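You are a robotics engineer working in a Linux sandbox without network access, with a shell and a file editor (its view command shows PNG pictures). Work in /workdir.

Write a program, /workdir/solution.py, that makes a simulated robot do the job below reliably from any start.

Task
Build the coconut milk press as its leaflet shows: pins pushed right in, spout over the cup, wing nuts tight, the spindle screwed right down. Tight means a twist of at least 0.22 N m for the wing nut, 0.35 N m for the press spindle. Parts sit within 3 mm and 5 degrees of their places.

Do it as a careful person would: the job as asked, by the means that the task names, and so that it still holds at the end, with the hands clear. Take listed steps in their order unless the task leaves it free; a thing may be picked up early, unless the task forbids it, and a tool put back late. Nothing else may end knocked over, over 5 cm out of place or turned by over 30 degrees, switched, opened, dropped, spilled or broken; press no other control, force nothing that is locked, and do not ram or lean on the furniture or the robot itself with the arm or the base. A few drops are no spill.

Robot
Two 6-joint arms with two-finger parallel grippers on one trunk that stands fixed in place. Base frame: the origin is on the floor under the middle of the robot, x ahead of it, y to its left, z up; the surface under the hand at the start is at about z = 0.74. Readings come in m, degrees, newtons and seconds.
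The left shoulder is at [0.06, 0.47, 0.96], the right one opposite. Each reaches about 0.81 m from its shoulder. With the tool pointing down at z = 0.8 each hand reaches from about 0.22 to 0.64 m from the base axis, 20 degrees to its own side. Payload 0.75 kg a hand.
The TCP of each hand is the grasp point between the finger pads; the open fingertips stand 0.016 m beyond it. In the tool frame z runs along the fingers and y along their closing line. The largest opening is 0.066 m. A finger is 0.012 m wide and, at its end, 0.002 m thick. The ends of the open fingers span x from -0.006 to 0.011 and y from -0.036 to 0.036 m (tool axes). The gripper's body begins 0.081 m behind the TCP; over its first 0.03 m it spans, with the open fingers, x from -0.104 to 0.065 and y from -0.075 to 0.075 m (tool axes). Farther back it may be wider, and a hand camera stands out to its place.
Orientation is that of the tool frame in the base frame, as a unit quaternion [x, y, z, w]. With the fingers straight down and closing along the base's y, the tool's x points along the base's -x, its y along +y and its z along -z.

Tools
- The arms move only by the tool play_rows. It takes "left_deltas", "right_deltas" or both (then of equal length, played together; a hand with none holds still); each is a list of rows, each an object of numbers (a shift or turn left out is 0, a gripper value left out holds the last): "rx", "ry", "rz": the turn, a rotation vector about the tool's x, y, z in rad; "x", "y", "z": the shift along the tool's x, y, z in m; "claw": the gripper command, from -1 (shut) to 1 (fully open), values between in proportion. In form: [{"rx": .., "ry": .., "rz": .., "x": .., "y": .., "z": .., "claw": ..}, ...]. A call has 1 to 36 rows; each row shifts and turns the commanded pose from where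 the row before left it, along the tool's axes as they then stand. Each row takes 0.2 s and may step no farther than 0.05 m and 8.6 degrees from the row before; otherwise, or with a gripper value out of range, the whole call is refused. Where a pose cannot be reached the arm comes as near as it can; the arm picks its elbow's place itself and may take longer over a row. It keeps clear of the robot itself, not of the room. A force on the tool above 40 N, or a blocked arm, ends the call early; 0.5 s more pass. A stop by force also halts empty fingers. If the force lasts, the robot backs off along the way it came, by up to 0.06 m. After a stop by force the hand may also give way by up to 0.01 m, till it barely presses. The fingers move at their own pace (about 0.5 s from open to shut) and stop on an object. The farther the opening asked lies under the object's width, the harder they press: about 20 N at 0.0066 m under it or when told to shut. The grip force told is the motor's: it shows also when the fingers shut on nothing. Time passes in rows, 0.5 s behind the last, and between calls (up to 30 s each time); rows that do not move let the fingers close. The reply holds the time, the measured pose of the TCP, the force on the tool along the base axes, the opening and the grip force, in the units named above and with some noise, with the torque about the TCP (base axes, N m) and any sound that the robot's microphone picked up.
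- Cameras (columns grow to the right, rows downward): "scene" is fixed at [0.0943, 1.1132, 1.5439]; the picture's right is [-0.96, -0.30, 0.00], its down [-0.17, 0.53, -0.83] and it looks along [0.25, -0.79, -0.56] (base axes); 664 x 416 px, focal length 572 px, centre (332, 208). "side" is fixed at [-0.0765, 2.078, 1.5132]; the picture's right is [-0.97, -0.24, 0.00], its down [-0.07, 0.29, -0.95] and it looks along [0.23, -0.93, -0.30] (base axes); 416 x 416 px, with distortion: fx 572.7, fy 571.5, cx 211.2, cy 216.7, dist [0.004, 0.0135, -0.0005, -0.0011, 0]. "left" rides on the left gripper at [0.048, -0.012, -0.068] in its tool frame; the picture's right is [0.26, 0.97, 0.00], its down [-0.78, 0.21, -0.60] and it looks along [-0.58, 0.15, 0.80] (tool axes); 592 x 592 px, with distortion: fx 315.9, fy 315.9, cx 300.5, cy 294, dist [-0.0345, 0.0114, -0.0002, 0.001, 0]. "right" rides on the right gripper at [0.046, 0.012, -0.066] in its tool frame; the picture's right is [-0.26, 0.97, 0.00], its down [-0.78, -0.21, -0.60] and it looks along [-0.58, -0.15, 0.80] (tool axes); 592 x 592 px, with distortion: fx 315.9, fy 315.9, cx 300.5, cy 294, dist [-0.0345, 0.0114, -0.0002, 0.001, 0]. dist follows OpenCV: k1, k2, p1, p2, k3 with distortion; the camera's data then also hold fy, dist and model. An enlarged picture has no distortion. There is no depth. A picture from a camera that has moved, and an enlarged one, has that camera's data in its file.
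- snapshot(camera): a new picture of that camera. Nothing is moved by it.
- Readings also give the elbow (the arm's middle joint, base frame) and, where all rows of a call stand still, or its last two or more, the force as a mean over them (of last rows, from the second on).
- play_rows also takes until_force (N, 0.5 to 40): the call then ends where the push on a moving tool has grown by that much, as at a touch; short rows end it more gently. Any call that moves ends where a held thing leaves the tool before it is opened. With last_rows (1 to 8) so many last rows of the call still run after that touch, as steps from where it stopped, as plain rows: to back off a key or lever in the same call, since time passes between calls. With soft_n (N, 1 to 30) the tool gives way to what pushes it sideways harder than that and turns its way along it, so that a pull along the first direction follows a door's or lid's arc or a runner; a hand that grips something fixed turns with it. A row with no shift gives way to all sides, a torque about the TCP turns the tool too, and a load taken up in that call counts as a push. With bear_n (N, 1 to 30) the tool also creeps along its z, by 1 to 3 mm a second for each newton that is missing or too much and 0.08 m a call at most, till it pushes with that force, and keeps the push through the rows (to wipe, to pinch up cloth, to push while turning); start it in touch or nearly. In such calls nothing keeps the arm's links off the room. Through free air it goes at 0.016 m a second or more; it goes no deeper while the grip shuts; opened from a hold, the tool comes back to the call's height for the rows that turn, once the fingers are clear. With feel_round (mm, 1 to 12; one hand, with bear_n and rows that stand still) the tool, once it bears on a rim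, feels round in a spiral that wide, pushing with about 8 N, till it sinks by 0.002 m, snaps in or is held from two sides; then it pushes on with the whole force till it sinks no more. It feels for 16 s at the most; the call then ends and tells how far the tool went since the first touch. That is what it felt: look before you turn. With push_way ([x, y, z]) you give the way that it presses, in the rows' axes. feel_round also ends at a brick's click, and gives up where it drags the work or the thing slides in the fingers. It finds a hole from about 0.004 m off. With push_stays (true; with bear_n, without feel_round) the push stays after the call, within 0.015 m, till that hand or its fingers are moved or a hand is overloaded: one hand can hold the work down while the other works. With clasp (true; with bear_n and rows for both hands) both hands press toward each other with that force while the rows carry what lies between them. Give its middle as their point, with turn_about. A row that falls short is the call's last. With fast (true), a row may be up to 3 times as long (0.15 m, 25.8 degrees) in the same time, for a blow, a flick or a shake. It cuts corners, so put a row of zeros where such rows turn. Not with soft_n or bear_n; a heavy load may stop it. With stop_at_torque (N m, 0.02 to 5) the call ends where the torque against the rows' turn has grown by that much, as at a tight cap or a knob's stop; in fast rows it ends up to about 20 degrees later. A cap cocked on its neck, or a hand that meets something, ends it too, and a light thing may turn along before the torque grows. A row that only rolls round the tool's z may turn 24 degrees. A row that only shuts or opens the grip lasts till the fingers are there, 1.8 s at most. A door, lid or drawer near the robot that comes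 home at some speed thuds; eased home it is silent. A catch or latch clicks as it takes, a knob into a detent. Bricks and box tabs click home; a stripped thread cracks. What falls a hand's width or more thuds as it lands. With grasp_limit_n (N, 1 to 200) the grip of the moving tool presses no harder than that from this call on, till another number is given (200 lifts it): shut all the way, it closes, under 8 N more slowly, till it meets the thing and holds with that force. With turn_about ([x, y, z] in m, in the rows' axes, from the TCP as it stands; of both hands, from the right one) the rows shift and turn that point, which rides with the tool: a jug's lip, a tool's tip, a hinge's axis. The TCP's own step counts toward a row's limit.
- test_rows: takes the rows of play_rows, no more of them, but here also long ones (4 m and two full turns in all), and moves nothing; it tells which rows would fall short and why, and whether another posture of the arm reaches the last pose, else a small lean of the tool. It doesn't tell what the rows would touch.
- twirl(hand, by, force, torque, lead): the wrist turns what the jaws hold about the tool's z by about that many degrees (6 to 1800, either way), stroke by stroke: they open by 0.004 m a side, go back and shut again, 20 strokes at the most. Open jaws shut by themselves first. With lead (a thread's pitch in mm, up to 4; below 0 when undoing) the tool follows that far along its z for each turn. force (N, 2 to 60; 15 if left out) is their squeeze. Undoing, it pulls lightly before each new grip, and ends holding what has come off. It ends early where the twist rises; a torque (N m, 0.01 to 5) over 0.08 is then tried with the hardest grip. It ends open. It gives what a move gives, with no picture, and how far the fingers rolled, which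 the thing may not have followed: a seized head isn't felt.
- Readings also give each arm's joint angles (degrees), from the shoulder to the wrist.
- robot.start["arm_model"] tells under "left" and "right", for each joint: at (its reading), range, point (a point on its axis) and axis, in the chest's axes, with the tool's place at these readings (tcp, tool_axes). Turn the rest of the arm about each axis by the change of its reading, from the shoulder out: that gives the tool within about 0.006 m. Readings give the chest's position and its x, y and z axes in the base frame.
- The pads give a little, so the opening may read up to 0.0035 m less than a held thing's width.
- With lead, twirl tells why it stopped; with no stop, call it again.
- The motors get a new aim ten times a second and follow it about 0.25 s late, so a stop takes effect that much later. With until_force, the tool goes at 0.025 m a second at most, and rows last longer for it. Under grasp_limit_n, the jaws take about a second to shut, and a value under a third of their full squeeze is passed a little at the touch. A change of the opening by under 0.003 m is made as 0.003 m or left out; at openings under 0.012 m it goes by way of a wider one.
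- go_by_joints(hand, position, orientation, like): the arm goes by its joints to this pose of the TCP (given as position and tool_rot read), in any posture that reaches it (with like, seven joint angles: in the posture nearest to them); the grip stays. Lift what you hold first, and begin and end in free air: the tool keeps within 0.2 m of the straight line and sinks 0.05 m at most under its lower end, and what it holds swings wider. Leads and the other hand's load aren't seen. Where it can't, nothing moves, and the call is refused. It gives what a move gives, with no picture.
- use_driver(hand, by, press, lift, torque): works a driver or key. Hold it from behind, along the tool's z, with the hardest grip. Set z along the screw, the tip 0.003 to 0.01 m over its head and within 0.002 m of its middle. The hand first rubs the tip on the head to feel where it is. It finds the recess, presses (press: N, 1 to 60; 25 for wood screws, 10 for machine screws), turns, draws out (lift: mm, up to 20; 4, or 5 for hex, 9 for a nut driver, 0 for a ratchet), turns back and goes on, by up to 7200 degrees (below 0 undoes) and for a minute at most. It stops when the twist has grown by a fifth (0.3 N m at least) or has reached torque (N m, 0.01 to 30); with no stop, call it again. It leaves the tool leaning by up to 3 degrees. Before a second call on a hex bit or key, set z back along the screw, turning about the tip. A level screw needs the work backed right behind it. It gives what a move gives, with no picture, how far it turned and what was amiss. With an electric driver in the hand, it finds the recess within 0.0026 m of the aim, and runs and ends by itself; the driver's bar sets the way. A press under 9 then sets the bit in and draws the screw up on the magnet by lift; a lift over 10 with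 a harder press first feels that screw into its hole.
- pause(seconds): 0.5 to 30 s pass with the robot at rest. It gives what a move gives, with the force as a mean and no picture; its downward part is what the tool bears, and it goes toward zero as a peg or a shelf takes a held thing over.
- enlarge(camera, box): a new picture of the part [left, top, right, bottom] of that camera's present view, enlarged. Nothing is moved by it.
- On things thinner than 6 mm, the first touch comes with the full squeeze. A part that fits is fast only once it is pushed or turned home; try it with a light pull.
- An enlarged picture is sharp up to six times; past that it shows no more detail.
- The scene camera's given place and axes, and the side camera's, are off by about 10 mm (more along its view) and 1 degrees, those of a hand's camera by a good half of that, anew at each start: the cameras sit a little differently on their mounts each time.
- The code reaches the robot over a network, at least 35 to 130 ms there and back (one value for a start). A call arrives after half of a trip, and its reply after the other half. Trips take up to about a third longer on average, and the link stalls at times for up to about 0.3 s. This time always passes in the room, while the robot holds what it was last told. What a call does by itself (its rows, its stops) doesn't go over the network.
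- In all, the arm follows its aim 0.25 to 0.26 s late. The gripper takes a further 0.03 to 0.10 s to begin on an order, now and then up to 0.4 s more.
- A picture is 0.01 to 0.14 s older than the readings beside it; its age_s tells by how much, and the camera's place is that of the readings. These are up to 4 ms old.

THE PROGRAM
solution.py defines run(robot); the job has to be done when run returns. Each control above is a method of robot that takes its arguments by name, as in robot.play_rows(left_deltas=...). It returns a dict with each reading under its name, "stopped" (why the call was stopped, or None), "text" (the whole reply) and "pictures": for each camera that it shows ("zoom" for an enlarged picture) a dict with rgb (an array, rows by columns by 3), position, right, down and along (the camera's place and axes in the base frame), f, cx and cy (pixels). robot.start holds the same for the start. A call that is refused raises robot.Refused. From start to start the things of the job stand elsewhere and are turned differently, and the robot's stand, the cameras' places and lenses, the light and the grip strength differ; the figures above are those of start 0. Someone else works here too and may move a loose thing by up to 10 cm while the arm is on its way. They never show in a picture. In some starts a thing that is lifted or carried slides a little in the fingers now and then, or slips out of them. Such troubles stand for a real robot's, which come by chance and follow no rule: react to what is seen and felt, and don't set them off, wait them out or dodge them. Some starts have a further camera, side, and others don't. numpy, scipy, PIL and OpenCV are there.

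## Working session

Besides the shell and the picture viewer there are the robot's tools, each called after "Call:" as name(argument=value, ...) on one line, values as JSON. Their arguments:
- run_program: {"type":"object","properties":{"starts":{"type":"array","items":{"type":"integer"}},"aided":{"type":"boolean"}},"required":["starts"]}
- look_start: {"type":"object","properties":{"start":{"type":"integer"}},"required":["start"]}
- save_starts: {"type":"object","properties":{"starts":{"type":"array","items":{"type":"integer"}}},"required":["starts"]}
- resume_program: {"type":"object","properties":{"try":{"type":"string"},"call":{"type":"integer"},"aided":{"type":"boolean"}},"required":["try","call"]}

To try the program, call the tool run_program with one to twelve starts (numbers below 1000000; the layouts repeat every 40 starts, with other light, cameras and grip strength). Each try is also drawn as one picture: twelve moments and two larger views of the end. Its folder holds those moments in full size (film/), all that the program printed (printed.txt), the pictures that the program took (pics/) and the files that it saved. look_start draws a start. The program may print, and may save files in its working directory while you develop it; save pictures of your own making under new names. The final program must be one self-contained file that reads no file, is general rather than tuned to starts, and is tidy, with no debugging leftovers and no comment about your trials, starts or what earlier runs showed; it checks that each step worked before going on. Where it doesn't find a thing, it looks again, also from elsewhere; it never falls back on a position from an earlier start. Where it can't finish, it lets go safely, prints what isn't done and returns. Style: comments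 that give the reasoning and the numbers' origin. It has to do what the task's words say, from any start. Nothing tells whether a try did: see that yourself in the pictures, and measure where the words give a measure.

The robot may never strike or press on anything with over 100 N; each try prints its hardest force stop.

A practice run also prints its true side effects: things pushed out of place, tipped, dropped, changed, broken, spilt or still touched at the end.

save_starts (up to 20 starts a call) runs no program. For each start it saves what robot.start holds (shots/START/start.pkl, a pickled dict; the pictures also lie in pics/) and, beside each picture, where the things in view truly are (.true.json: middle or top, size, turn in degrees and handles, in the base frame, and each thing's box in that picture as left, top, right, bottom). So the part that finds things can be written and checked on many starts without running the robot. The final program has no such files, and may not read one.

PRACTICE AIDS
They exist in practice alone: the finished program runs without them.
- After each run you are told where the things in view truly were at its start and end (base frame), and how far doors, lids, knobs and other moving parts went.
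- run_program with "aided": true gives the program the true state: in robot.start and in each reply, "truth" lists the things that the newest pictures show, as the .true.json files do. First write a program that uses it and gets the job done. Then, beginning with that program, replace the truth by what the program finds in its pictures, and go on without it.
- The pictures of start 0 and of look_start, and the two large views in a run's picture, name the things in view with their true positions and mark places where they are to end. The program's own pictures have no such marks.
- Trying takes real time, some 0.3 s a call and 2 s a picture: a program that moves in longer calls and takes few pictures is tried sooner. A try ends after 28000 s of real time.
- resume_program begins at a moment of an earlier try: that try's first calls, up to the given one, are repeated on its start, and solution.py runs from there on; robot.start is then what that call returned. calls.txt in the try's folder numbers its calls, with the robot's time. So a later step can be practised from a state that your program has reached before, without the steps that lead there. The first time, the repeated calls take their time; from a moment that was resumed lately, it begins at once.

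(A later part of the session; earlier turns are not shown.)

Call:
run_program(starts=[15,16,17,18,19,20,21,22])

```text
start 15: the program ran to its end; ended at 1814 s after 952 calls; force stops 0; side effects: none; picture: runs/035_start15/film.png
truly, at the start (base frame, m): press base middle [0.504, 0.009, 0.768], turned -83.0 degrees; white milk cup middle [0.424, 0.484, 0.759], turned -167.0 degrees; drip pan middle [0.351, 0.305, 0.763], turned -179.0 degrees; press basket middle [0.64, 0.374, 0.78], turned 108.0 degrees; press plunger middle [0.565, 0.177, 0.783], turned 13.0 degrees; press post middle [0.559, -0.187, 0.831], turned -89.0 degrees; locking pin middle [0.32, -0.099, 0.747], turned -59.0 degrees; press post middle [0.559, -0.247, 0.831], turned -89.0 degrees; locking pin middle [0.341, -0.241, 0.755], turned 34.0 degrees; press crosshead middle [0.47, -0.273, 0.761], turned -89.0 degrees; wing nut middle [0.313, -0.32, 0.756], turned -47.0 degrees; wing nut middle [0.374, -0.315, 0.756], turned -171.0 degrees; press spindle middle [0.545, -0.332, 0.793], turned -89.0 degrees; press frame board middle [0.46, -0.273, 0.765], turned -89.0 degrees; press basket board middle [0.485, 0.311, 0.744], turned -87.0 degrees
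truly, at the end (base frame, m): press base middle [0.362, 0.035, 0.768], turned -90.0 degrees; white milk cup middle [0.301, 0.034, 0.771], turned -18.0 degrees; drip pan middle [0.381, 0.036, 0.803], turned -90.0 degrees; press basket middle [0.396, 0.036, 0.832], turned 63.0 degrees; press plunger middle [0.396, 0.035, 0.837], turned 12.0 degrees; press post middle [0.394, -0.045, 0.835], turned -92.0 degrees; locking pin middle [0.382, -0.044, 0.768], turned -91.0 degrees; press post middle [0.394, 0.115, 0.835], turned -92.0 degrees; locking pin middle [0.382, 0.116, 0.768], turned -92.0 degrees; press crosshead middle [0.394, 0.036, 0.903], turned 90.0 degrees; wing nut middle [0.394, -0.045, 0.917], turned -135.0 degrees; wing nut middle [0.393, 0.115, 0.917], turned 165.0 degrees; press spindle middle [0.545, -0.332, 0.793], turned -89.0 degrees; press frame board middle [0.46, -0.273, 0.765], turned -89.0 degrees; press basket board middle [0.485, 0.311, 0.744], turned -87.0 degrees
Trouble: the pin doesn't sit right.
Trouble: the pin doesn't sit right.
Trouble: the wing nut isn't where it was seen.
Giving up: no loose wing nut is to be seen.
Not done: right nut, spindle.
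== cpu 372 s, mem 367 MB, robot 1813.9 s, wall 2622

start 16: the program ran to its end; ended at 1520 s after 1033 calls; force stops 0; side effects: none; picture: runs/035_start16/film.png
truly, at the start (base frame, m): press base middle [0.488, 0.154, 0.768], turned -86.0 degrees; white milk cup middle [0.345, 0.501, 0.766], turned -9.0 degrees; drip pan middle [0.438, 0.388, 0.763], turned -93.0 degrees; press basket middle [0.559, 0.503, 0.78], turned -14.0 degrees; press plunger middle [0.694, 0.41, 0.777], turned 47.0 degrees; press post middle [0.543, -0.085, 0.831], turned -86.0 degrees; locking pin middle [0.329, -0.055, 0.75], turned -158.0 degrees; press post middle [0.548, -0.145, 0.831], turned -86.0 degrees; locking pin middle [0.335, -0.176, 0.755], turned 84.0 degrees; press crosshead middle [0.46, -0.177, 0.761], turned -86.0 degrees; wing nut middle [0.297, -0.263, 0.749], turned 140.0 degrees; wing nut middle [0.418, -0.267, 0.756], turned 93.0 degrees; press spindle middle [0.534, -0.267, 0.76], turned 51.0 degrees; press frame board middle [0.45, -0.178, 0.765], turned -86.0 degrees; press basket board middle [0.499, 0.434, 0.744], turned -93.0 degrees
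truly, at the end (base frame, m): press base middle [0.425, 0.112, 0.768], turned -83.0 degrees; white milk cup middle [0.364, 0.103, 0.771], turned 0.0 degrees; drip pan middle [0.444, 0.115, 0.803], turned -83.0 degrees; press basket middle [0.455, 0.117, 0.832], turned -53.0 degrees; press plunger middle [0.455, 0.117, 0.837], turned 10.0 degrees; press post middle [0.447, 0.196, 0.835], turned -83.0 degrees; locking pin middle [0.456, 0.036, 0.768], turned -83.0 degrees; press post middle [0.468, 0.037, 0.835], turned -83.0 degrees; locking pin middle [0.436, 0.195, 0.768], turned -83.0 degrees; press crosshead middle [0.416, -0.165, 0.761], turned -11.0 degrees; wing nut middle [0.297, -0.263, 0.749], turned 141.0 degrees; wing nut middle [0.419, -0.267, 0.756], turned 93.0 degrees; press spindle middle [0.535, -0.266, 0.76], turned 51.0 degrees; press basket board middle [0.499, 0.434, 0.744], turned -93.0 degrees
Trouble: the post isn't where it was seen.
Trouble: the post isn't where it was seen.
Trouble: the crosshead doesn't come to lie within reach.
Trouble: the crosshead doesn't come to lie within reach.
Trouble: the crosshead doesn't come to lie within reach.
Trouble: the crosshead doesn't come to lie within reach.
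Trouble: the crosshead doesn't come to lie within reach.
Trouble: the crosshead doesn't come to lie within reach.
Giving up: the crosshead doesn't come to lie within reach.
Not done: crosshead, left nut, right nut, spindle.
== cpu 161 s, mem 361 MB, robot 1519.6 s, wall 1732

start 17: the program ran to its end; ended at 1734 s after 971 calls; force stops 0; side effects: none; picture: runs/035_start17/film.png
truly, at the start (base frame, m): press base middle [0.454, 0.06, 0.768], turned -86.0 degrees; white milk cup middle [0.347, 0.452, 0.767], turned 141.0 degrees; drip pan middle [0.417, 0.294, 0.763], turned 117.0 degrees; press basket middle [0.604, 0.445, 0.78], turned 171.0 degrees; press plunger middle [0.568, 0.328, 0.785], turned -88.0 degrees; press post middle [0.581, -0.12, 0.831], turned -87.0 degrees; locking pin middle [0.3, -0.152, 0.747], turned 161.0 degrees; press post middle [0.584, -0.18, 0.831], turned -87.0 degrees; locking pin middle [0.322, -0.214, 0.751], turned 68.0 degrees; press crosshead middle [0.495, -0.21, 0.761], turned -87.0 degrees; wing nut middle [0.39, -0.348, 0.752], turned -116.0 degrees; wing nut middle [0.453, -0.38, 0.748], turned -72.0 degrees; press spindle middle [0.664, -0.259, 0.754], turned -43.0 degrees; press frame board middle [0.485, -0.21, 0.765], turned -87.0 degrees; press basket board middle [0.477, 0.385, 0.744], turned -88.0 degrees
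truly, at the end (base frame, m): press base middle [0.358, 0.037, 0.768], turned -86.0 degrees; white milk cup middle [0.296, 0.033, 0.771], turned -34.0 degrees; drip pan middle [0.377, 0.039, 0.803], turned -86.0 degrees; press basket middle [0.39, 0.04, 0.832], turned -150.0 degrees; press plunger middle [0.39, 0.039, 0.837], turned -116.0 degrees; press post middle [0.397, -0.041, 0.835], turned -86.0 degrees; locking pin middle [0.373, 0.119, 0.768], turned -87.0 degrees; press post middle [0.385, 0.12, 0.835], turned -87.0 degrees; locking pin middle [0.385, -0.041, 0.768], turned -86.0 degrees; press crosshead middle [0.391, 0.04, 0.903], turned -85.0 degrees; wing nut middle [0.397, -0.041, 0.917], turned -159.0 degrees; wing nut middle [0.385, 0.12, 0.917], turned 158.0 degrees; press spindle middle [0.391, 0.04, 0.919], turned 80.0 degrees; press basket board middle [0.477, 0.385, 0.744], turned -88.0 degrees
Trouble: the pin doesn't sit right.
Trouble: the wing nut lies otherwise than it seemed.
The press is built.
== cpu 119 s, mem 313 MB, robot 1733.5 s, wall 2307

start 18: the program ran to its end; ended at 1757 s after 1067 calls; force stops 0; side effects: none; picture: runs/035_start18/film.png
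truly, at the start (base frame, m): press base middle [0.525, -0.042, 0.768], turned -99.0 degrees; white milk cup middle [0.378, 0.356, 0.767], turned 123.0 degrees; drip pan middle [0.424, 0.21, 0.763], turned -35.0 degrees; press basket middle [0.67, 0.355, 0.78], turned -70.0 degrees; press plunger middle [0.636, 0.175, 0.785], turned -34.0 degrees; press post middle [0.612, -0.228, 0.831], turned -84.0 degrees; locking pin middle [0.425, -0.274, 0.755], turned -96.0 degrees; press post middle [0.618, -0.288, 0.831], turned -84.0 degrees; locking pin middle [0.453, -0.332, 0.755], turned -42.0 degrees; press crosshead middle [0.531, -0.322, 0.761], turned -84.0 degrees; wing nut middle [0.35, -0.344, 0.754], turned 129.0 degrees; wing nut middle [0.514, -0.457, 0.753], turned 66.0 degrees; press spindle middle [0.648, -0.369, 0.76], turned -4.0 degrees; press frame board middle [0.521, -0.323, 0.765], turned -84.0 degrees; press basket board middle [0.525, 0.28, 0.744], turned -90.0 degrees
truly, at the end (base frame, m): press base middle [0.449, -0.032, 0.768], turned -98.0 degrees; white milk cup middle [0.386, -0.023, 0.771], turned -76.0 degrees; drip pan middle [0.468, -0.036, 0.803], turned -96.0 degrees; press basket middle [0.481, -0.038, 0.832], turned -106.0 degrees; press plunger middle [0.482, -0.039, 0.837], turned -57.0 degrees; press post middle [0.47, -0.116, 0.835], turned -98.0 degrees; locking pin middle [0.481, 0.044, 0.767], turned -98.0 degrees; press post middle [0.492, 0.042, 0.835], turned -98.0 degrees; locking pin middle [0.458, -0.115, 0.768], turned -97.0 degrees; press crosshead middle [0.481, -0.037, 0.903], turned 82.0 degrees; wing nut middle [0.492, 0.042, 0.918], turned 100.0 degrees; wing nut middle [0.427, -0.403, 0.756], turned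 40.0 degrees; press spindle middle [0.649, -0.37, 0.76], turned -4.0 degrees; press frame board middle [0.521, -0.324, 0.765], turned -84.0 degrees; press basket board middle [0.525, 0.28, 0.744], turned -90.0 degrees
Trouble: the right arm stopped: stopped in row 4 (right hand): the held thing left the tool; the commanded pose is now the measured one.
Trouble: the pin isn't where it was seen.
Trouble: the pin isn't where it was seen.
Trouble: the left arm stopped: stopped in row 3 (left hand): the held thing left the tool; the commanded pose is now the measured one.
Trouble: the wing nut doesn't sit right.
Trouble: the left arm stopped: stopped in row 12 (left hand): the held thing left the tool; the commanded pose is now the measured one.
Trouble: the wing nut isn't where it was seen.
Trouble: the wing nut doesn't come to lie within reach.
Trouble: the wing nut doesn't come to lie within reach.
Giving up: the wing nut doesn't come to lie within reach.
Not done: left nut, right nut, spindle.
== cpu 285 s, mem 382 MB, robot 1757.3 s, wall 2300

start 19: the program ran to its end; ended at 1462 s after 774 calls; force stops 0; side effects: none; picture: runs/035_start19/film.png
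truly, at the start (base frame, m): press base middle [0.53, 0.015, 0.768], turned -87.0 degrees; white milk cup middle [0.433, 0.462, 0.766], turned -71.0 degrees; drip pan middle [0.402, 0.253, 0.763], turned -160.0 degrees; press basket middle [0.585, 0.459, 0.778], turned 112.0 degrees; press plunger middle [0.644, 0.201, 0.785], turned -118.0 degrees; press post middle [0.644, -0.216, 0.831], turned -97.0 degrees; locking pin middle [0.458, -0.151, 0.755], turned -57.0 degrees; press post middle [0.637, -0.276, 0.831], turned -97.0 degrees; locking pin middle [0.458, -0.267, 0.755], turned -5.0 degrees; press crosshead middle [0.545, -0.29, 0.761], turned -97.0 degrees; wing nut middle [0.4, -0.304, 0.756], turned -65.0 degrees; wing nut middle [0.472, -0.352, 0.759], turned -97.0 degrees; press spindle middle [0.656, -0.37, 0.76], turned -3.0 degrees; press frame board middle [0.535, -0.289, 0.765], turned -97.0 degrees
truly, at the end (base frame, m): press base middle [0.381, 0.033, 0.767], turned -91.0 degrees; white milk cup middle [0.319, 0.033, 0.769], turned -31.0 degrees; drip pan middle [0.399, 0.033, 0.802], turned -91.0 degrees; press basket middle [0.411, 0.032, 0.832], turned 7.0 degrees; press plunger middle [0.411, 0.032, 0.836], turned -102.0 degrees; press post middle [0.411, -0.048, 0.834], turned -93.0 degrees; locking pin middle [0.4, -0.047, 0.767], turned -89.0 degrees; press post middle [0.414, 0.112, 0.834], turned -93.0 degrees; locking pin middle [0.403, 0.112, 0.767], turned -94.0 degrees; press crosshead middle [0.411, 0.031, 0.902], turned -91.0 degrees; wing nut middle [0.409, -0.048, 0.917], turned -169.0 degrees; wing nut middle [0.412, 0.112, 0.917], turned -66.0 degrees; press spindle middle [0.411, 0.031, 0.918], turned 133.0 degrees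; press basket board middle [0.518, 0.322, 0.744], turned -95.0 degrees; press frame board middle [0.535, -0.289, 0.765], turned -97.0 degrees
Trouble: the pan isn't where it was seen.
The press is built.
== cpu 100 s, mem 323 MB, robot 1462.1 s, wall 2061

start 20: the program ran to its end; ended at 1756 s after 1018 calls; force stops 0; side effects: none; picture: runs/035_start20/film.png
truly, at the start (base frame, m): press base middle [0.499, 0.065, 0.768], turned -99.0 degrees; white milk cup middle [0.4, 0.518, 0.765], turned 130.0 degrees; drip pan middle [0.42, 0.316, 0.763], turned 41.0 degrees; press basket middle [0.641, 0.467, 0.779], turned -125.0 degrees; press plunger middle [0.603, 0.275, 0.785], turned 160.0 degrees; press post middle [0.567, -0.12, 0.831], turned -85.0 degrees; locking pin middle [0.373, -0.136, 0.755], turned -85.0 degrees; press post middle [0.572, -0.18, 0.831], turned -85.0 degrees; locking pin middle [0.417, -0.268, 0.755], turned -122.0 degrees; press crosshead middle [0.484, -0.212, 0.761], turned -85.0 degrees; wing nut middle [0.339, -0.293, 0.756], turned -163.0 degrees; wing nut middle [0.438, -0.359, 0.749], turned 109.0 degrees; press spindle middle [0.632, -0.313, 0.76], turned -51.0 degrees; press basket board middle [0.495, 0.376, 0.744], turned -95.0 degrees; press frame board middle [0.474, -0.213, 0.765], turned -85.0 degrees; press leaflet middle [0.777, 0.079, 0.873], turned -92.0 degrees
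truly, at the end (base frame, m): press base middle [0.367, 0.04, 0.768], turned -91.0 degrees; white milk cup middle [0.306, 0.042, 0.771], turned 175.0 degrees; drip pan middle [0.387, 0.039, 0.803], turned -92.0 degrees; press basket middle [0.4, 0.037, 0.832], turned 131.0 degrees; press plunger middle [0.401, 0.037, 0.837], turned 144.0 degrees; press post middle [0.397, -0.041, 0.835], turned -91.0 degrees; locking pin middle [0.39, 0.119, 0.768], turned -92.0 degrees; press post middle [0.401, 0.119, 0.835], turned -91.0 degrees; locking pin middle [0.386, -0.041, 0.768], turned -91.0 degrees; press crosshead middle [0.4, 0.04, 0.903], turned -92.0 degrees; wing nut middle [0.43, -0.295, 0.756], turned -170.0 degrees; wing nut middle [0.438, -0.241, 0.756], turned 40.0 degrees; press spindle middle [0.631, -0.322, 0.762], turned -43.0 degrees; press basket board middle [0.495, 0.376, 0.744], turned -95.0 degrees
Trouble: the wing nut doesn't come to lie within reach.
Trouble: the wing nut doesn't come to lie within reach.
Trouble: the wing nut doesn't come to lie within reach.
Trouble: the wing nut doesn't come to lie within reach.
Trouble: the wing nut doesn't come to lie within reach.
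Trouble: the wing nut doesn't come to lie within reach.
Giving up: the wing nut doesn't come to lie within reach.
Not done: left nut, right nut, spindle.
== cpu 310 s, mem 377 MB, robot 1756.0 s, wall 2040

start 21: the program ran to its end; ended at 1909 s after 994 calls; force stops 0; side effects: none; picture: runs/035_start21/film.png
truly, at the start (base frame, m): press base middle [0.463, 0.005, 0.768], turned -103.0 degrees; white milk cup middle [0.433, 0.4, 0.767], turned -28.0 degrees; drip pan middle [0.443, 0.231, 0.763], turned -8.0 degrees; press basket middle [0.55, 0.429, 0.78], turned 158.0 degrees; press plunger middle [0.617, 0.265, 0.783], turned -122.0 degrees; press post middle [0.566, -0.203, 0.831], turned -95.0 degrees; locking pin middle [0.32, -0.21, 0.76], turned -86.0 degrees; press post middle [0.561, -0.263, 0.831], turned -95.0 degrees; locking pin middle [0.367, -0.247, 0.755], turned -95.0 degrees; press crosshead middle [0.469, -0.28, 0.761], turned -95.0 degrees; wing nut middle [0.357, -0.413, 0.748], turned 34.0 degrees; wing nut middle [0.512, -0.394, 0.756], turned 9.0 degrees; press spindle middle [0.611, -0.371, 0.755], turned 123.0 degrees; press frame board middle [0.459, -0.28, 0.765], turned -95.0 degrees
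truly, at the end (base frame, m): press base middle [0.352, -0.019, 0.768], turned -93.0 degrees; white milk cup middle [0.291, -0.017, 0.771], turned 88.0 degrees; drip pan middle [0.371, -0.021, 0.803], turned -94.0 degrees; press basket middle [0.385, -0.023, 0.832], turned -101.0 degrees; press plunger middle [0.385, -0.023, 0.837], turned -126.0 degrees; press post middle [0.379, -0.101, 0.835], turned 85.0 degrees; locking pin middle [0.368, -0.1, 0.768], turned -94.0 degrees; press post middle [0.389, 0.059, 0.835], turned -96.0 degrees; locking pin middle [0.377, 0.06, 0.768], turned -95.0 degrees; press crosshead middle [0.384, -0.021, 0.903], turned 87.0 degrees; wing nut middle [0.379, -0.101, 0.917], turned -141.0 degrees; wing nut middle [0.389, 0.059, 0.917], turned 160.0 degrees; press spindle middle [0.384, -0.021, 0.919], turned -139.0 degrees; press basket board middle [0.456, 0.322, 0.744], turned -92.0 degrees; press frame board middle [0.46, -0.279, 0.765], turned -95.0 degrees
Trouble: the pin lies otherwise than it seemed.
Trouble: a move is out of the right arm's reach.
Trouble: the fingers shut to 14 mm on the spindle.
Trouble: the fingers shut to 14 mm on the spindle.
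Trouble: the spindle doesn't go into its place.
The press is built.
== cpu 190 s, mem 309 MB, robot 1909.2 s, wall 2649

start 22: the program ran to its end; ended at 1367 s after 841 calls; force stops 0; side effects: none; picture: runs/035_start22/film.png
truly, at the start (base frame, m): press base middle [0.492, -0.03, 0.768], turned -79.0 degrees; white milk cup middle [0.444, 0.335, 0.767], turned -26.0 degrees; drip pan middle [0.378, 0.192, 0.763], turned 105.0 degrees; press basket middle [0.58, 0.372, 0.78], turned -81.0 degrees; press plunger middle [0.532, 0.176, 0.785], turned -30.0 degrees; press post middle [0.552, -0.228, 0.831], turned -92.0 degrees; locking pin middle [0.315, -0.245, 0.755], turned -69.0 degrees; press post middle [0.55, -0.288, 0.831], turned -92.0 degrees; locking pin middle [0.356, -0.282, 0.755], turned -92.0 degrees; press crosshead middle [0.459, -0.31, 0.761], turned -92.0 degrees; wing nut middle [0.306, -0.338, 0.756], turned 166.0 degrees; wing nut middle [0.371, -0.328, 0.756], turned 85.0 degrees; press spindle middle [0.558, -0.402, 0.76], turned 114.0 degrees; press frame board middle [0.449, -0.31, 0.765], turned -92.0 degrees; press basket board middle [0.482, 0.257, 0.744], turned -95.0 degrees
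truly, at the end (base frame, m): press base middle [0.367, -0.03, 0.768], turned -98.0 degrees; white milk cup middle [0.305, -0.02, 0.771], turned 132.0 degrees; drip pan middle [0.386, -0.033, 0.803], turned -98.0 degrees; press basket middle [0.398, -0.034, 0.832], turned -122.0 degrees; press plunger middle [0.398, -0.033, 0.837], turned -53.0 degrees; press post middle [0.387, -0.114, 0.835], turned -98.0 degrees; locking pin middle [0.377, -0.112, 0.767], turned -97.0 degrees; press post middle [0.408, 0.047, 0.835], turned -98.0 degrees; locking pin middle [0.398, 0.047, 0.768], turned -97.0 degrees; press crosshead middle [0.392, -0.028, 0.92], turned 80.0 degrees; wing nut middle [0.306, -0.338, 0.756], turned 166.0 degrees; wing nut middle [0.371, -0.328, 0.756], turned 85.0 degrees; press spindle middle [0.559, -0.404, 0.76], turned 114.0 degrees; press frame board middle [0.449, -0.31, 0.765], turned -92.0 degrees; press basket board middle [0.482, 0.257, 0.744], turned -95.0 degrees
Trouble: a move is out of the right arm's reach.
Trouble: the right arm stopped: stopped in row 5 (right hand): the held thing left the tool; the commanded pose is now the measured one.
Trouble: the crosshead isn't where it was seen.
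Trouble: the crosshead isn't where it was seen.
Trouble: the crosshead isn't where it was seen.
Trouble: the crosshead isn't where it was seen.
Giving up: the crosshead isn't where it was seen.
Not done: crosshead, left nut, right nut, spindle.
== cpu 227 s, mem 359 MB, robot 1367.2 s, wall 1903
```

```bash
cd /workdir; cp -r src /tmp/src_bak4; cat dev/lg; grep -n "^##\|^== " runs/035_start15/log.txt | tr '\n' ';' | cut -c1-1500; echo; sed -n '/^## left pin/,/^## pan/p' runs/035_start15/log.txt | grep -v "^  v\|   v[0-9]" | cut -c1-170 | head -120
```

```text
#!/bin/bash
# lg RUN FROM_PATTERN [TO_PATTERN]: part of a log without the noise
awk -v a="$2" -v b="${3:-ZZZ}" '$0~a{on=1} on&&$0~b{exit} on' /workdir/runs/$1/log.txt | grep -v "^$\|^!! $\|^     doubt${V:+ZZ}\|^      v${V:+ZZ}" | sed 's/np.float64//g; s/array//g; s/  */ /g' | cut -c1-${W:-190}
1:## survey;37:== checkpoint survey call 59 t 125;38:## tow;80:== checkpoint tow call 169 t 340;81:## cup;102:== checkpoint cup call 197 t 375;103:## left post;130:== checkpoint leftpost call 235 t 443;131:## right post;203:== checkpoint rightpost call 322 t 629;204:## left pin;321:== checkpoint leftpin call 470 t 979;322:## right pin;358:== checkpoint rightpin call 521 t 1086;359:## pan;384:== checkpoint pan call 555 t 1181;385:## basket;407:== checkpoint basket call 584 t 1235;408:## plunger;443:== checkpoint plunger call 624 t 1307;444:## crosshead;486:== checkpoint crosshead call 668 t 1406;487:## left nut;563:== checkpoint leftnut call 761 t 1723;564:## right nut;653:== cpu 372 s, mem 367 MB, robot 1813.9 s, wall 2622;654:== checkpoint end call 952 t 2622;

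## left pin
left pin plan 3.40 False ('right', array([  0.,   0., -13.]), 14.3, 0, 0, array([ 0.33, -0.2 ,  0.76])) 18.2s
   width 13.3 of 14.3 [ 0.28  0.54  0.88 -0.03  0.   -0.03]
   put down 0.64 [-0.18  0.5   0.86 -1.18  0.03  0.06]
left pin plan 2.10 True ('left', array([  0.,   0., -13.]), 14.3, 41, 40, array([0.37, 0.11, 0.77])) 0.7s
   width 13.3 of 14.3 [-0.54  0.56  1.1  -0.21  0.08  0.15]
     doubt 0.76 [-0.84 -0.05  0.54]
     doubt 0.32 [-0.01 -0.84  0.55]
   lined up, doubt 0.32 [37.02  2.15 -0.93  0.26  0.34 -0.22]
   brace [-101.95  -93.07   23.86] [-0.29  0.5  -0.82]
   braced [ 0.85 -0.11  3.98  0.17 -1.03  0.34] [ 0.2  0.2 25.3]
      F 0 short 28.8 [-1.75  1.36] [-6.2  7.   5.5]
      F 3 short 27.8 [-1.64  1.34] [-2.4 -5.8 -4.8]
      F 3 short 27.7 [-1.64  1.24] [-1.1 -5.8 -5.6]
      F 5 short 27.4 [-1.31  1.16] [-2.8 -8.  -7.7]
      F 8 short 26.6 [-0.8   0.18] [-7.6 -4.  -5.4]
      F 11 short 25.4 [0.51 0.24] [-13.8  -0.4  -3.3]
      F 11 short 24.5 [0.43 0.7 ] [-13.3   1.4  -1.8]
      F 11 short 23.4 [0.89 0.68] [-14.1   3.6  -2.2]
      F 11 short 22.9 [1.03 0.78] [-15.2   2.8  -2.3]
      F 13 short 16.7 [1.16 0.45] [-9.9 -5.4 -3. ]
      F 13 short 13.8 [1.12 0.13] [-13.   -0.3  -4.1]
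      F 13 short 11.4 [2.03 0.29] [-17.2   3.1  -3.2]
      F 13 short 10.6 [2.15 0.23] [-18.3   5.2  -2.9]
      F 13 short 9.1 [2.02 0.58] [-17.1   5.7  -1.6]
      F 13 short 7.3 [1.99 0.65] [-17.7   5.1   4.8]
      F 13 short 7.0 [1.76 0.65] [-19.1   5.9  -0.7]
      F 16 short 2.4 [1.69 0.97] [-16.5  -3.2  -3.7]
      F 16 short 2.2 [1.43 1.26] [-21.    1.8  -1.9]
      F 19 short -4.8 [1.63 0.99] [-14.8  -3.8  -8.9]
     doubt 1.50 [0. 0. 1.]
     doubt 1.31 [-0.87 -0.19  0.45]
     doubt 0.30 [-0.18  0.79  0.58]
   inspect pin score 0.67 [-3.54  0.09  0.09  0.    0.45  0.29]
     doubt 1.50 [0. 0. 1.]
     doubt 1.32 [0.02 0.97 0.23]
     doubt 0.31 [0.02 0.97 0.23]
   inspect pin score 0.76 [-4.16  0.07  0.01  0.02  1.69  0.61]
!! 
Trouble: the pin doesn't sit right.
left pin plan 0.44 True ('left', array([  0.,   0., -13.]), 14.3, 38, 40, array([0.38, 0.11, 0.77])) 0.0s
   width 13.3 of 14.3 [-1.01  0.7   0.87 -0.01 -0.15  0.05]
     doubt 0.63 [-0.71  0.15  0.68]
     doubt 0.28 [ 0.06  0.88 -0.46]
   lined up, doubt 0.28 [ 3.9   0.09 -0.04 -1.19 -0.21 -0.97]
   brace [ 58.25 -92.84  23.87] [-0.29  0.5  -0.82]
   braced [ 2.17  2.3   3.18 -0.22 -0.66  0.3 ] [-8.3 -4.2 25.6]
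      F 0 short 3.8 [0.19 0.06] [ 0.6 -2.5 -0.1]
      F 3 short 3.0 [-0.36  0.29] [-6.2 -0.9 -0.2]
      F 3 short 3.1 [-0.41  0.33] [-6.7  0.3 -0.3]
      F 5 short 2.6 [-0.55  0.68] [-8.2 -0.3 -1.4]
      F 8 short 0.7 [-0.29  0.65] [-10.2   0.   -3.6]
     doubt 1.50 [0. 0. 1.]
     doubt 1.30 [-0.89  0.03  0.46]
     doubt 0.32 [ 0.14 -0.89 -0.43]
   inspect pin score 0.81 [-1.71 -0.44 -0.16  0.03  1.65 -0.34]
     doubt 1.50 [0. 0. 1.]
     doubt 1.31 [0.03 0.9  0.43]
     doubt 0.30 [-0.01  0.94  0.34]
   inspect pin score 0.81 [-1.56 -0.39 -0.07  0.02  1.16 -0.37]
!! 
Trouble: the pin doesn't sit right.
left pin plan 0.46 True ('left', array([  0.,   0., -13.]), 14.3, 39, 40, array([0.38, 0.11, 0.77])) 0.0s
   width 13.3 of 14.3 [-1.32 -0.62  1.39 -0.24 -0.25  0.09]
     doubt 0.61 [-0.7   0.18  0.69]
     doubt 0.29 [ 0.05  0.9  -0.43]
   lined up, doubt 0.29 [ 1.46  0.77 -0.24 -0.94 -0.02  1.14]
   brace [-109.99  -56.94   28.33] [ 0.    0.34 -0.94]
   braced [ 2.68  1.08  2.58  0.33 -0.19 -0.48] [ 3.4  3.5 19. ]
      F 0 short 1.4 [0.49 0.95] [ 1.2 -0.5  0.5]
      F 3 short 1.1 [-0.25  1.31] [-9.3  5.6  7. ]
      F 5 short 1.0 [-0.61  1.5 ] [-13.    6.6   5. ]
      F 8 short -0.1 [-0.59  1.17] [-13.7   3.8   2.7]
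      F 11 short -0.5 [-0.45  1.1 ] [-13.9  -1.1  -3.8]
     doubt 1.50 [0. 0. 1.]
     doubt 1.30 [-0.89  0.04  0.46]
     doubt 0.28 [ 0.41  0.69 -0.6 ]
   inspect pin score 0.80 [-0.8  -0.5  -0.36  0.02  1.12  1.01]
== checkpoint leftpin call 470 t 979
## right pin
right pin plan 1.86 True ('right', array([  0.,   0., -13.]), 14.3, 39, 40, array([ 0.37, -0.05,  0.77])) 0.7s
   width 13.3 of 14.3 [ 1.04 -1.13  0.15 -0.04  0.29 -0.6 ]
     doubt 0.64 [-0.83 -0.11  0.55]
     doubt 0.32 [-0.06  0.62  0.78]
   lined up, doubt 0.32 [40.45  1.46  2.87  0.15 -1.09 -0.08]
   brace [-110.03   56.9    28.33] [-0.   -0.34 -0.94]
   braced [-1.4  -3.33  1.69 -0.92  0.41 -2.05] [-2.2  3.4 21.5]
      F 0 short 28.5 [-0.24  0.14] [-4.6 -7.6  2.3]
      F 3 short 27.9 [-0.12  0.14] [-5.5 -2.9  1.2]
      F 5 short 25.7 [-0.68 -0.82] [-4.5  4.7 -5.7]
      F 5 short 25.6 [-0.61 -0.75] [-9.  -3.9 -0.2]
      F 8 short 21.3 [-0.89 -1.03] [-6.1  6.  -5.3]
      F 8 short 20.1 [-0.87 -1.3 ] [-8.7 -3.7 -2.7]
      F 8 short 18.4 [-0.97 -1.26] [-10.6  -5.4   0.3]
      F 8 short 16.7 [-0.88 -1.26] [-9.5 -5.7  0.4]
      F 8 short 12.1 [-1.52 -1.12] [-9.6 -5.8  0.5]
      F 8 short 8.7 [-1.41 -1.49] [-11.3  -5.3   1. ]
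      F 8 short 5.2 [-1.35 -1.29] [-10.3  -6.3   0. ]
      F 8 short 1.8 [-1.11 -1.11] [-10.8  -6.4   0.6]
      F 8 short -0.1 [-1.04 -1.07] [-12.7  -7.5   2.6]
      F 11 short -0.1 [-0.94 -1.06] [-15.1  -4.3   1. ]
     doubt 1.50 [0. 0. 1.]
     doubt 1.30 [-0.89 -0.05  0.46]
     doubt 0.29 [ 0.38 -0.68 -0.62]
   inspect pin score 0.79 [-0.57 -0.19 -0.56  0.01  0.67  0.37]
== checkpoint rightpin call 521 t 1086
## pan
```

```bash
cd /workdir; sed -n '/^## right nut/,$p' runs/035_start15/log.txt | cut -c1-200 | head -90
```

```text
## right nut
right nut plan 1.68 True ('right', array([ 0.,  0., 19.]), 41.5, 1, 90, array([ 0.39, -0.05,  0.91])) 0.1s
   v158 hover 0.81 [ 1.22 -0.16  1.22 -1.56  0.72  0.39]
   width 40.6 of 41.5 [-0.04  0.74  0.93  0.15  0.05  0.05]
      v159 right wing nut 0.80 share 0.98 [-0.82 -0.53  0.73  0.33  0.05  0.53]
      v160 right crosshead 0.76 share 0.22 [ 0.47  0.97  0.01  0.26  0.5  -0.08]
      v160 right post 0.73 share 0.06 [-0.49  0.17 -0.13  0.26 -0.13  0.02]
      v160 right wing nut 0.84 share 0.98 [ 0.25 -0.2   0.18  0.01 -0.02  0.21]
     doubt 0.91 [-0.76  0.58 -0.3 ]
      v161 left crosshead 0.83 share 0.29 [ 2.38  0.31 -2.09 -0.   -0.07  0.1 ]
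      v161 left post 0.77 share 0.13 [ 0.93 -0.14  0.03 -0.34 -0.02 -0.28]
      v161 left wing nut 0.79 share 0.77 [ 1.08 -0.68  0.04 -0.27 -0.25  0.26]
     doubt 0.26 [-0.98  0.18  0.02]
   lined up, doubt 0.26 [ -3.37  -2.54 -11.1    1.38  -0.02  -0.22]
      F 0 short 0.0 [-0.42 -0.11] [-5.8 -4.1  5.9]
   thread: short -0.6 rise 0.3 [ 9.6 12.6 -7.8]
   fork right lean 2 cost 0.09
      v162 right wing nut 0.70 share 0.99 [ 2.16  0.64 -1.1   0.63  0.02  0.11]
   z 929.8
      stroke [0.86 2.39 4.84] twist 0.19
      v163 right wing nut 0.82 share 0.65 [ 4.7   0.24  0.72 -0.21  1.32 31.28]
   z 929.9
      stroke [1.06 2.62 4.84] twist 0.09
      v164 right wing nut 0.74 share 0.98 [-4.61 -0.42 -0.28 -0.14 -0.22 -1.9 ]
   z 929.4
      stroke [-2.35  5.03  6.75] twist 0.15
      v165 right wing nut 0.76 share 0.83 [-0.35  0.08  0.12 -0.45 -0.17 21.27]
   z 928.9
      stroke [-1.03  4.47  2.39] twist 0.11
      v166 right wing nut 0.76 share 0.89 [-0.   -0.26  0.04 -0.21 -0.28  0.9 ]
   z 928.8
      stroke [-0.94  2.57  2.94] twist 0.08
      v167 right wing nut 0.76 share 0.91 [ 0.33  0.08 -0.2  -0.17 -0.44 -4.45]
   z 928.7
      stroke [-0.24  3.95  1.68] twist 0.14
      v168 right wing nut 0.80 share 0.90 [-0.02 -0.3  -0.35 -0.14 -0.27  7.03]
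   z 927.8
      stroke [-0.45  3.   -0.42] twist 0.17
      v169 right wing nut 0.79 share 0.84 [-0.16 -0.02 -0.92 -0.3  -0.05 17.56]
   z 927.0
      stroke [0.48 4.24 3.06] twist 0.11
      v170 right wing nut 0.75 share 0.86 [ 0.32 -0.08  0.15 -0.15 -0.43 -6.68]
   z 927.1
      stroke [-0.49  2.85 -0.79] twist 0.14
      v171 right wing nut 0.78 share 0.80 [ 0.09  0.11  0.06 -0.37 -0.34 22.03]
   z 926.6
      stroke [-0.89  3.39 -4.09] twist 0.12
      v172 right wing nut 0.76 share 0.89 [-0.25 -0.01 -0.16 -0.23 -0.14  0.76]
   z 926.3
      stroke [-1.77  3.86 -4.29] twist 0.12
      v173 right wing nut 0.77 share 0.81 [ 0.19  0.29 -0.78 -0.4  -0.25  7.06]
   z 925.7
      stroke [1.18 2.85 5.05] twist 0.13
      v174 right wing nut 0.76 share 0.89 [-0.11 -0.84 -0.51 -0.22 -0.29  3.33]
   z 925.3
      stroke [-1.43  3.62  1.05] twist 0.14
      v175 right wing nut 0.79 share 0.84 [ 0.19  0.13 -0.62 -0.26 -0.27  9.48]
   z 924.8
      stroke [-0.46  2.37 -0.28] twist 0.19
      v176 right wing nut 0.79 share 0.82 [ 0.34  0.38 -0.75 -0.39 -0.24 18.89]
   z 924.1
      stroke [-0.68  2.75  3.52] twist 0.10
      v177 right wing nut 0.78 share 0.91 [-0.31 -0.48 -0.26 -0.16 -0.47 -1.69]
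   z 923.9
      stroke [ 0.77  1.92 -0.58] twist 0.17
      v178 right wing nut 0.78 share 0.84 [ 0.3  -0.19  0.02 -0.24 -0.19 10.89]
   z 923.3
      stroke [-0.37  2.59 -3.19] twist 0.11
      v179 right wing nut 0.44 share 0.90 [-0.2   0.4  -0.24 -0.31 -0.12 -0.42]
      v180 right wing nut 0.46 share 0.87 [-0.17  0.42 -0.48 -0.36 -0.18  4.01]
!! 
Trouble: the wing nut isn't where it was seen.
wing nut 1.1s [(0.35, [256, -4, 755]), (0.32, [244, -133, 749]), (0.32, [249, -8, 748]), (0.31, [244, -133, 749]), (0.31, [244, -133, 749])]
wing nut 0.5s [(0.39, [647, -37, 752]), (0.37, [650, -43, 753]), (0.35, [648, -45, 747])]
wing nut 9.2s [(0.5, [641, -46, 752]), (0.41, [653, -45, 749]), (0.38, [646, -38, 754]), (0.37, [650, -43, 754]), (0.37, [656, -45, 748])]
  v183 close wing nut 0.14 [659.18 -52.2  755.87] tilt 34
wing nut 1.6s [(0.4, [239, 419, 749]), (0.4, [252, 401, 752]), (0.39, [252, 390, 751]), (0.37, [252, 390, 751]), (0.37, [252, 391, 751])]
wing nut 3.3s [(0.45, [237, 0, 750]), (0.4, [246, 47, 748]), (0.38, [256, 582, 749]), (0.38, [259, 592, 756]), (0.37, [256, 580, 749])]
wing nut 50.2s [(0.4, [232, -77, 755]), (0.39, [258, 489, 754]), (0.38, [258, 31, 754]), (0.36, [257, 489, 752]), (0.35, [257, 489, 753])]
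wing nut 62.6s [(0.5, [542, -342, 756]), (0.49, [232, 297, 755]), (0.46, [233, 298, 755]), (0.45, [235, 300, 756]), (0.42, [238, 306, 745])]
  v202 close wing nut 0.15 [ 532.75 -347.68  756.23] tilt 90
  v203 close wing nut 0.30 [240.17 282.   752.63] tilt 42
wing nut 1.8s [(0.35, [241, -433, 752]), (0.31, [642, 714, 749]), (0.29, [645, 714, 754]), (0.29, [640, 712, 749]), (0.28, [645, 711, 754])]
wing nut 2.2s [(0.33, [255, 432, 749]), (0.32, [253, 347, 754]), (0.32, [256, 433, 752]), (0.31, [254, 411, 755]), (0.31, [255, 432, 750])]
wing nut 48.1s [(0.33, [254, 426, 755]), (0.32, [253, 347, 754]), (0.31, [254, 408, 754]), (0.31, [252, 354, 753]), (0.31, [254, 411, 755])]
wing nut 64.3s [(0.48, [557, -245, 757]), (0.48, [226, 290, 751]), (0.4, [557, -245, 757]), (0.38, [262, 234, 749]), (0.37, [498, 113, 755])]
  v222 close wing nut 0.18 [ 553.16 -249.66  756.61] tilt 102
Giving up: no loose wing nut is to be seen.
Not done: right nut, spindle.
== cpu 372 s, mem 367 MB, robot 1813.9 s, wall 2622
```

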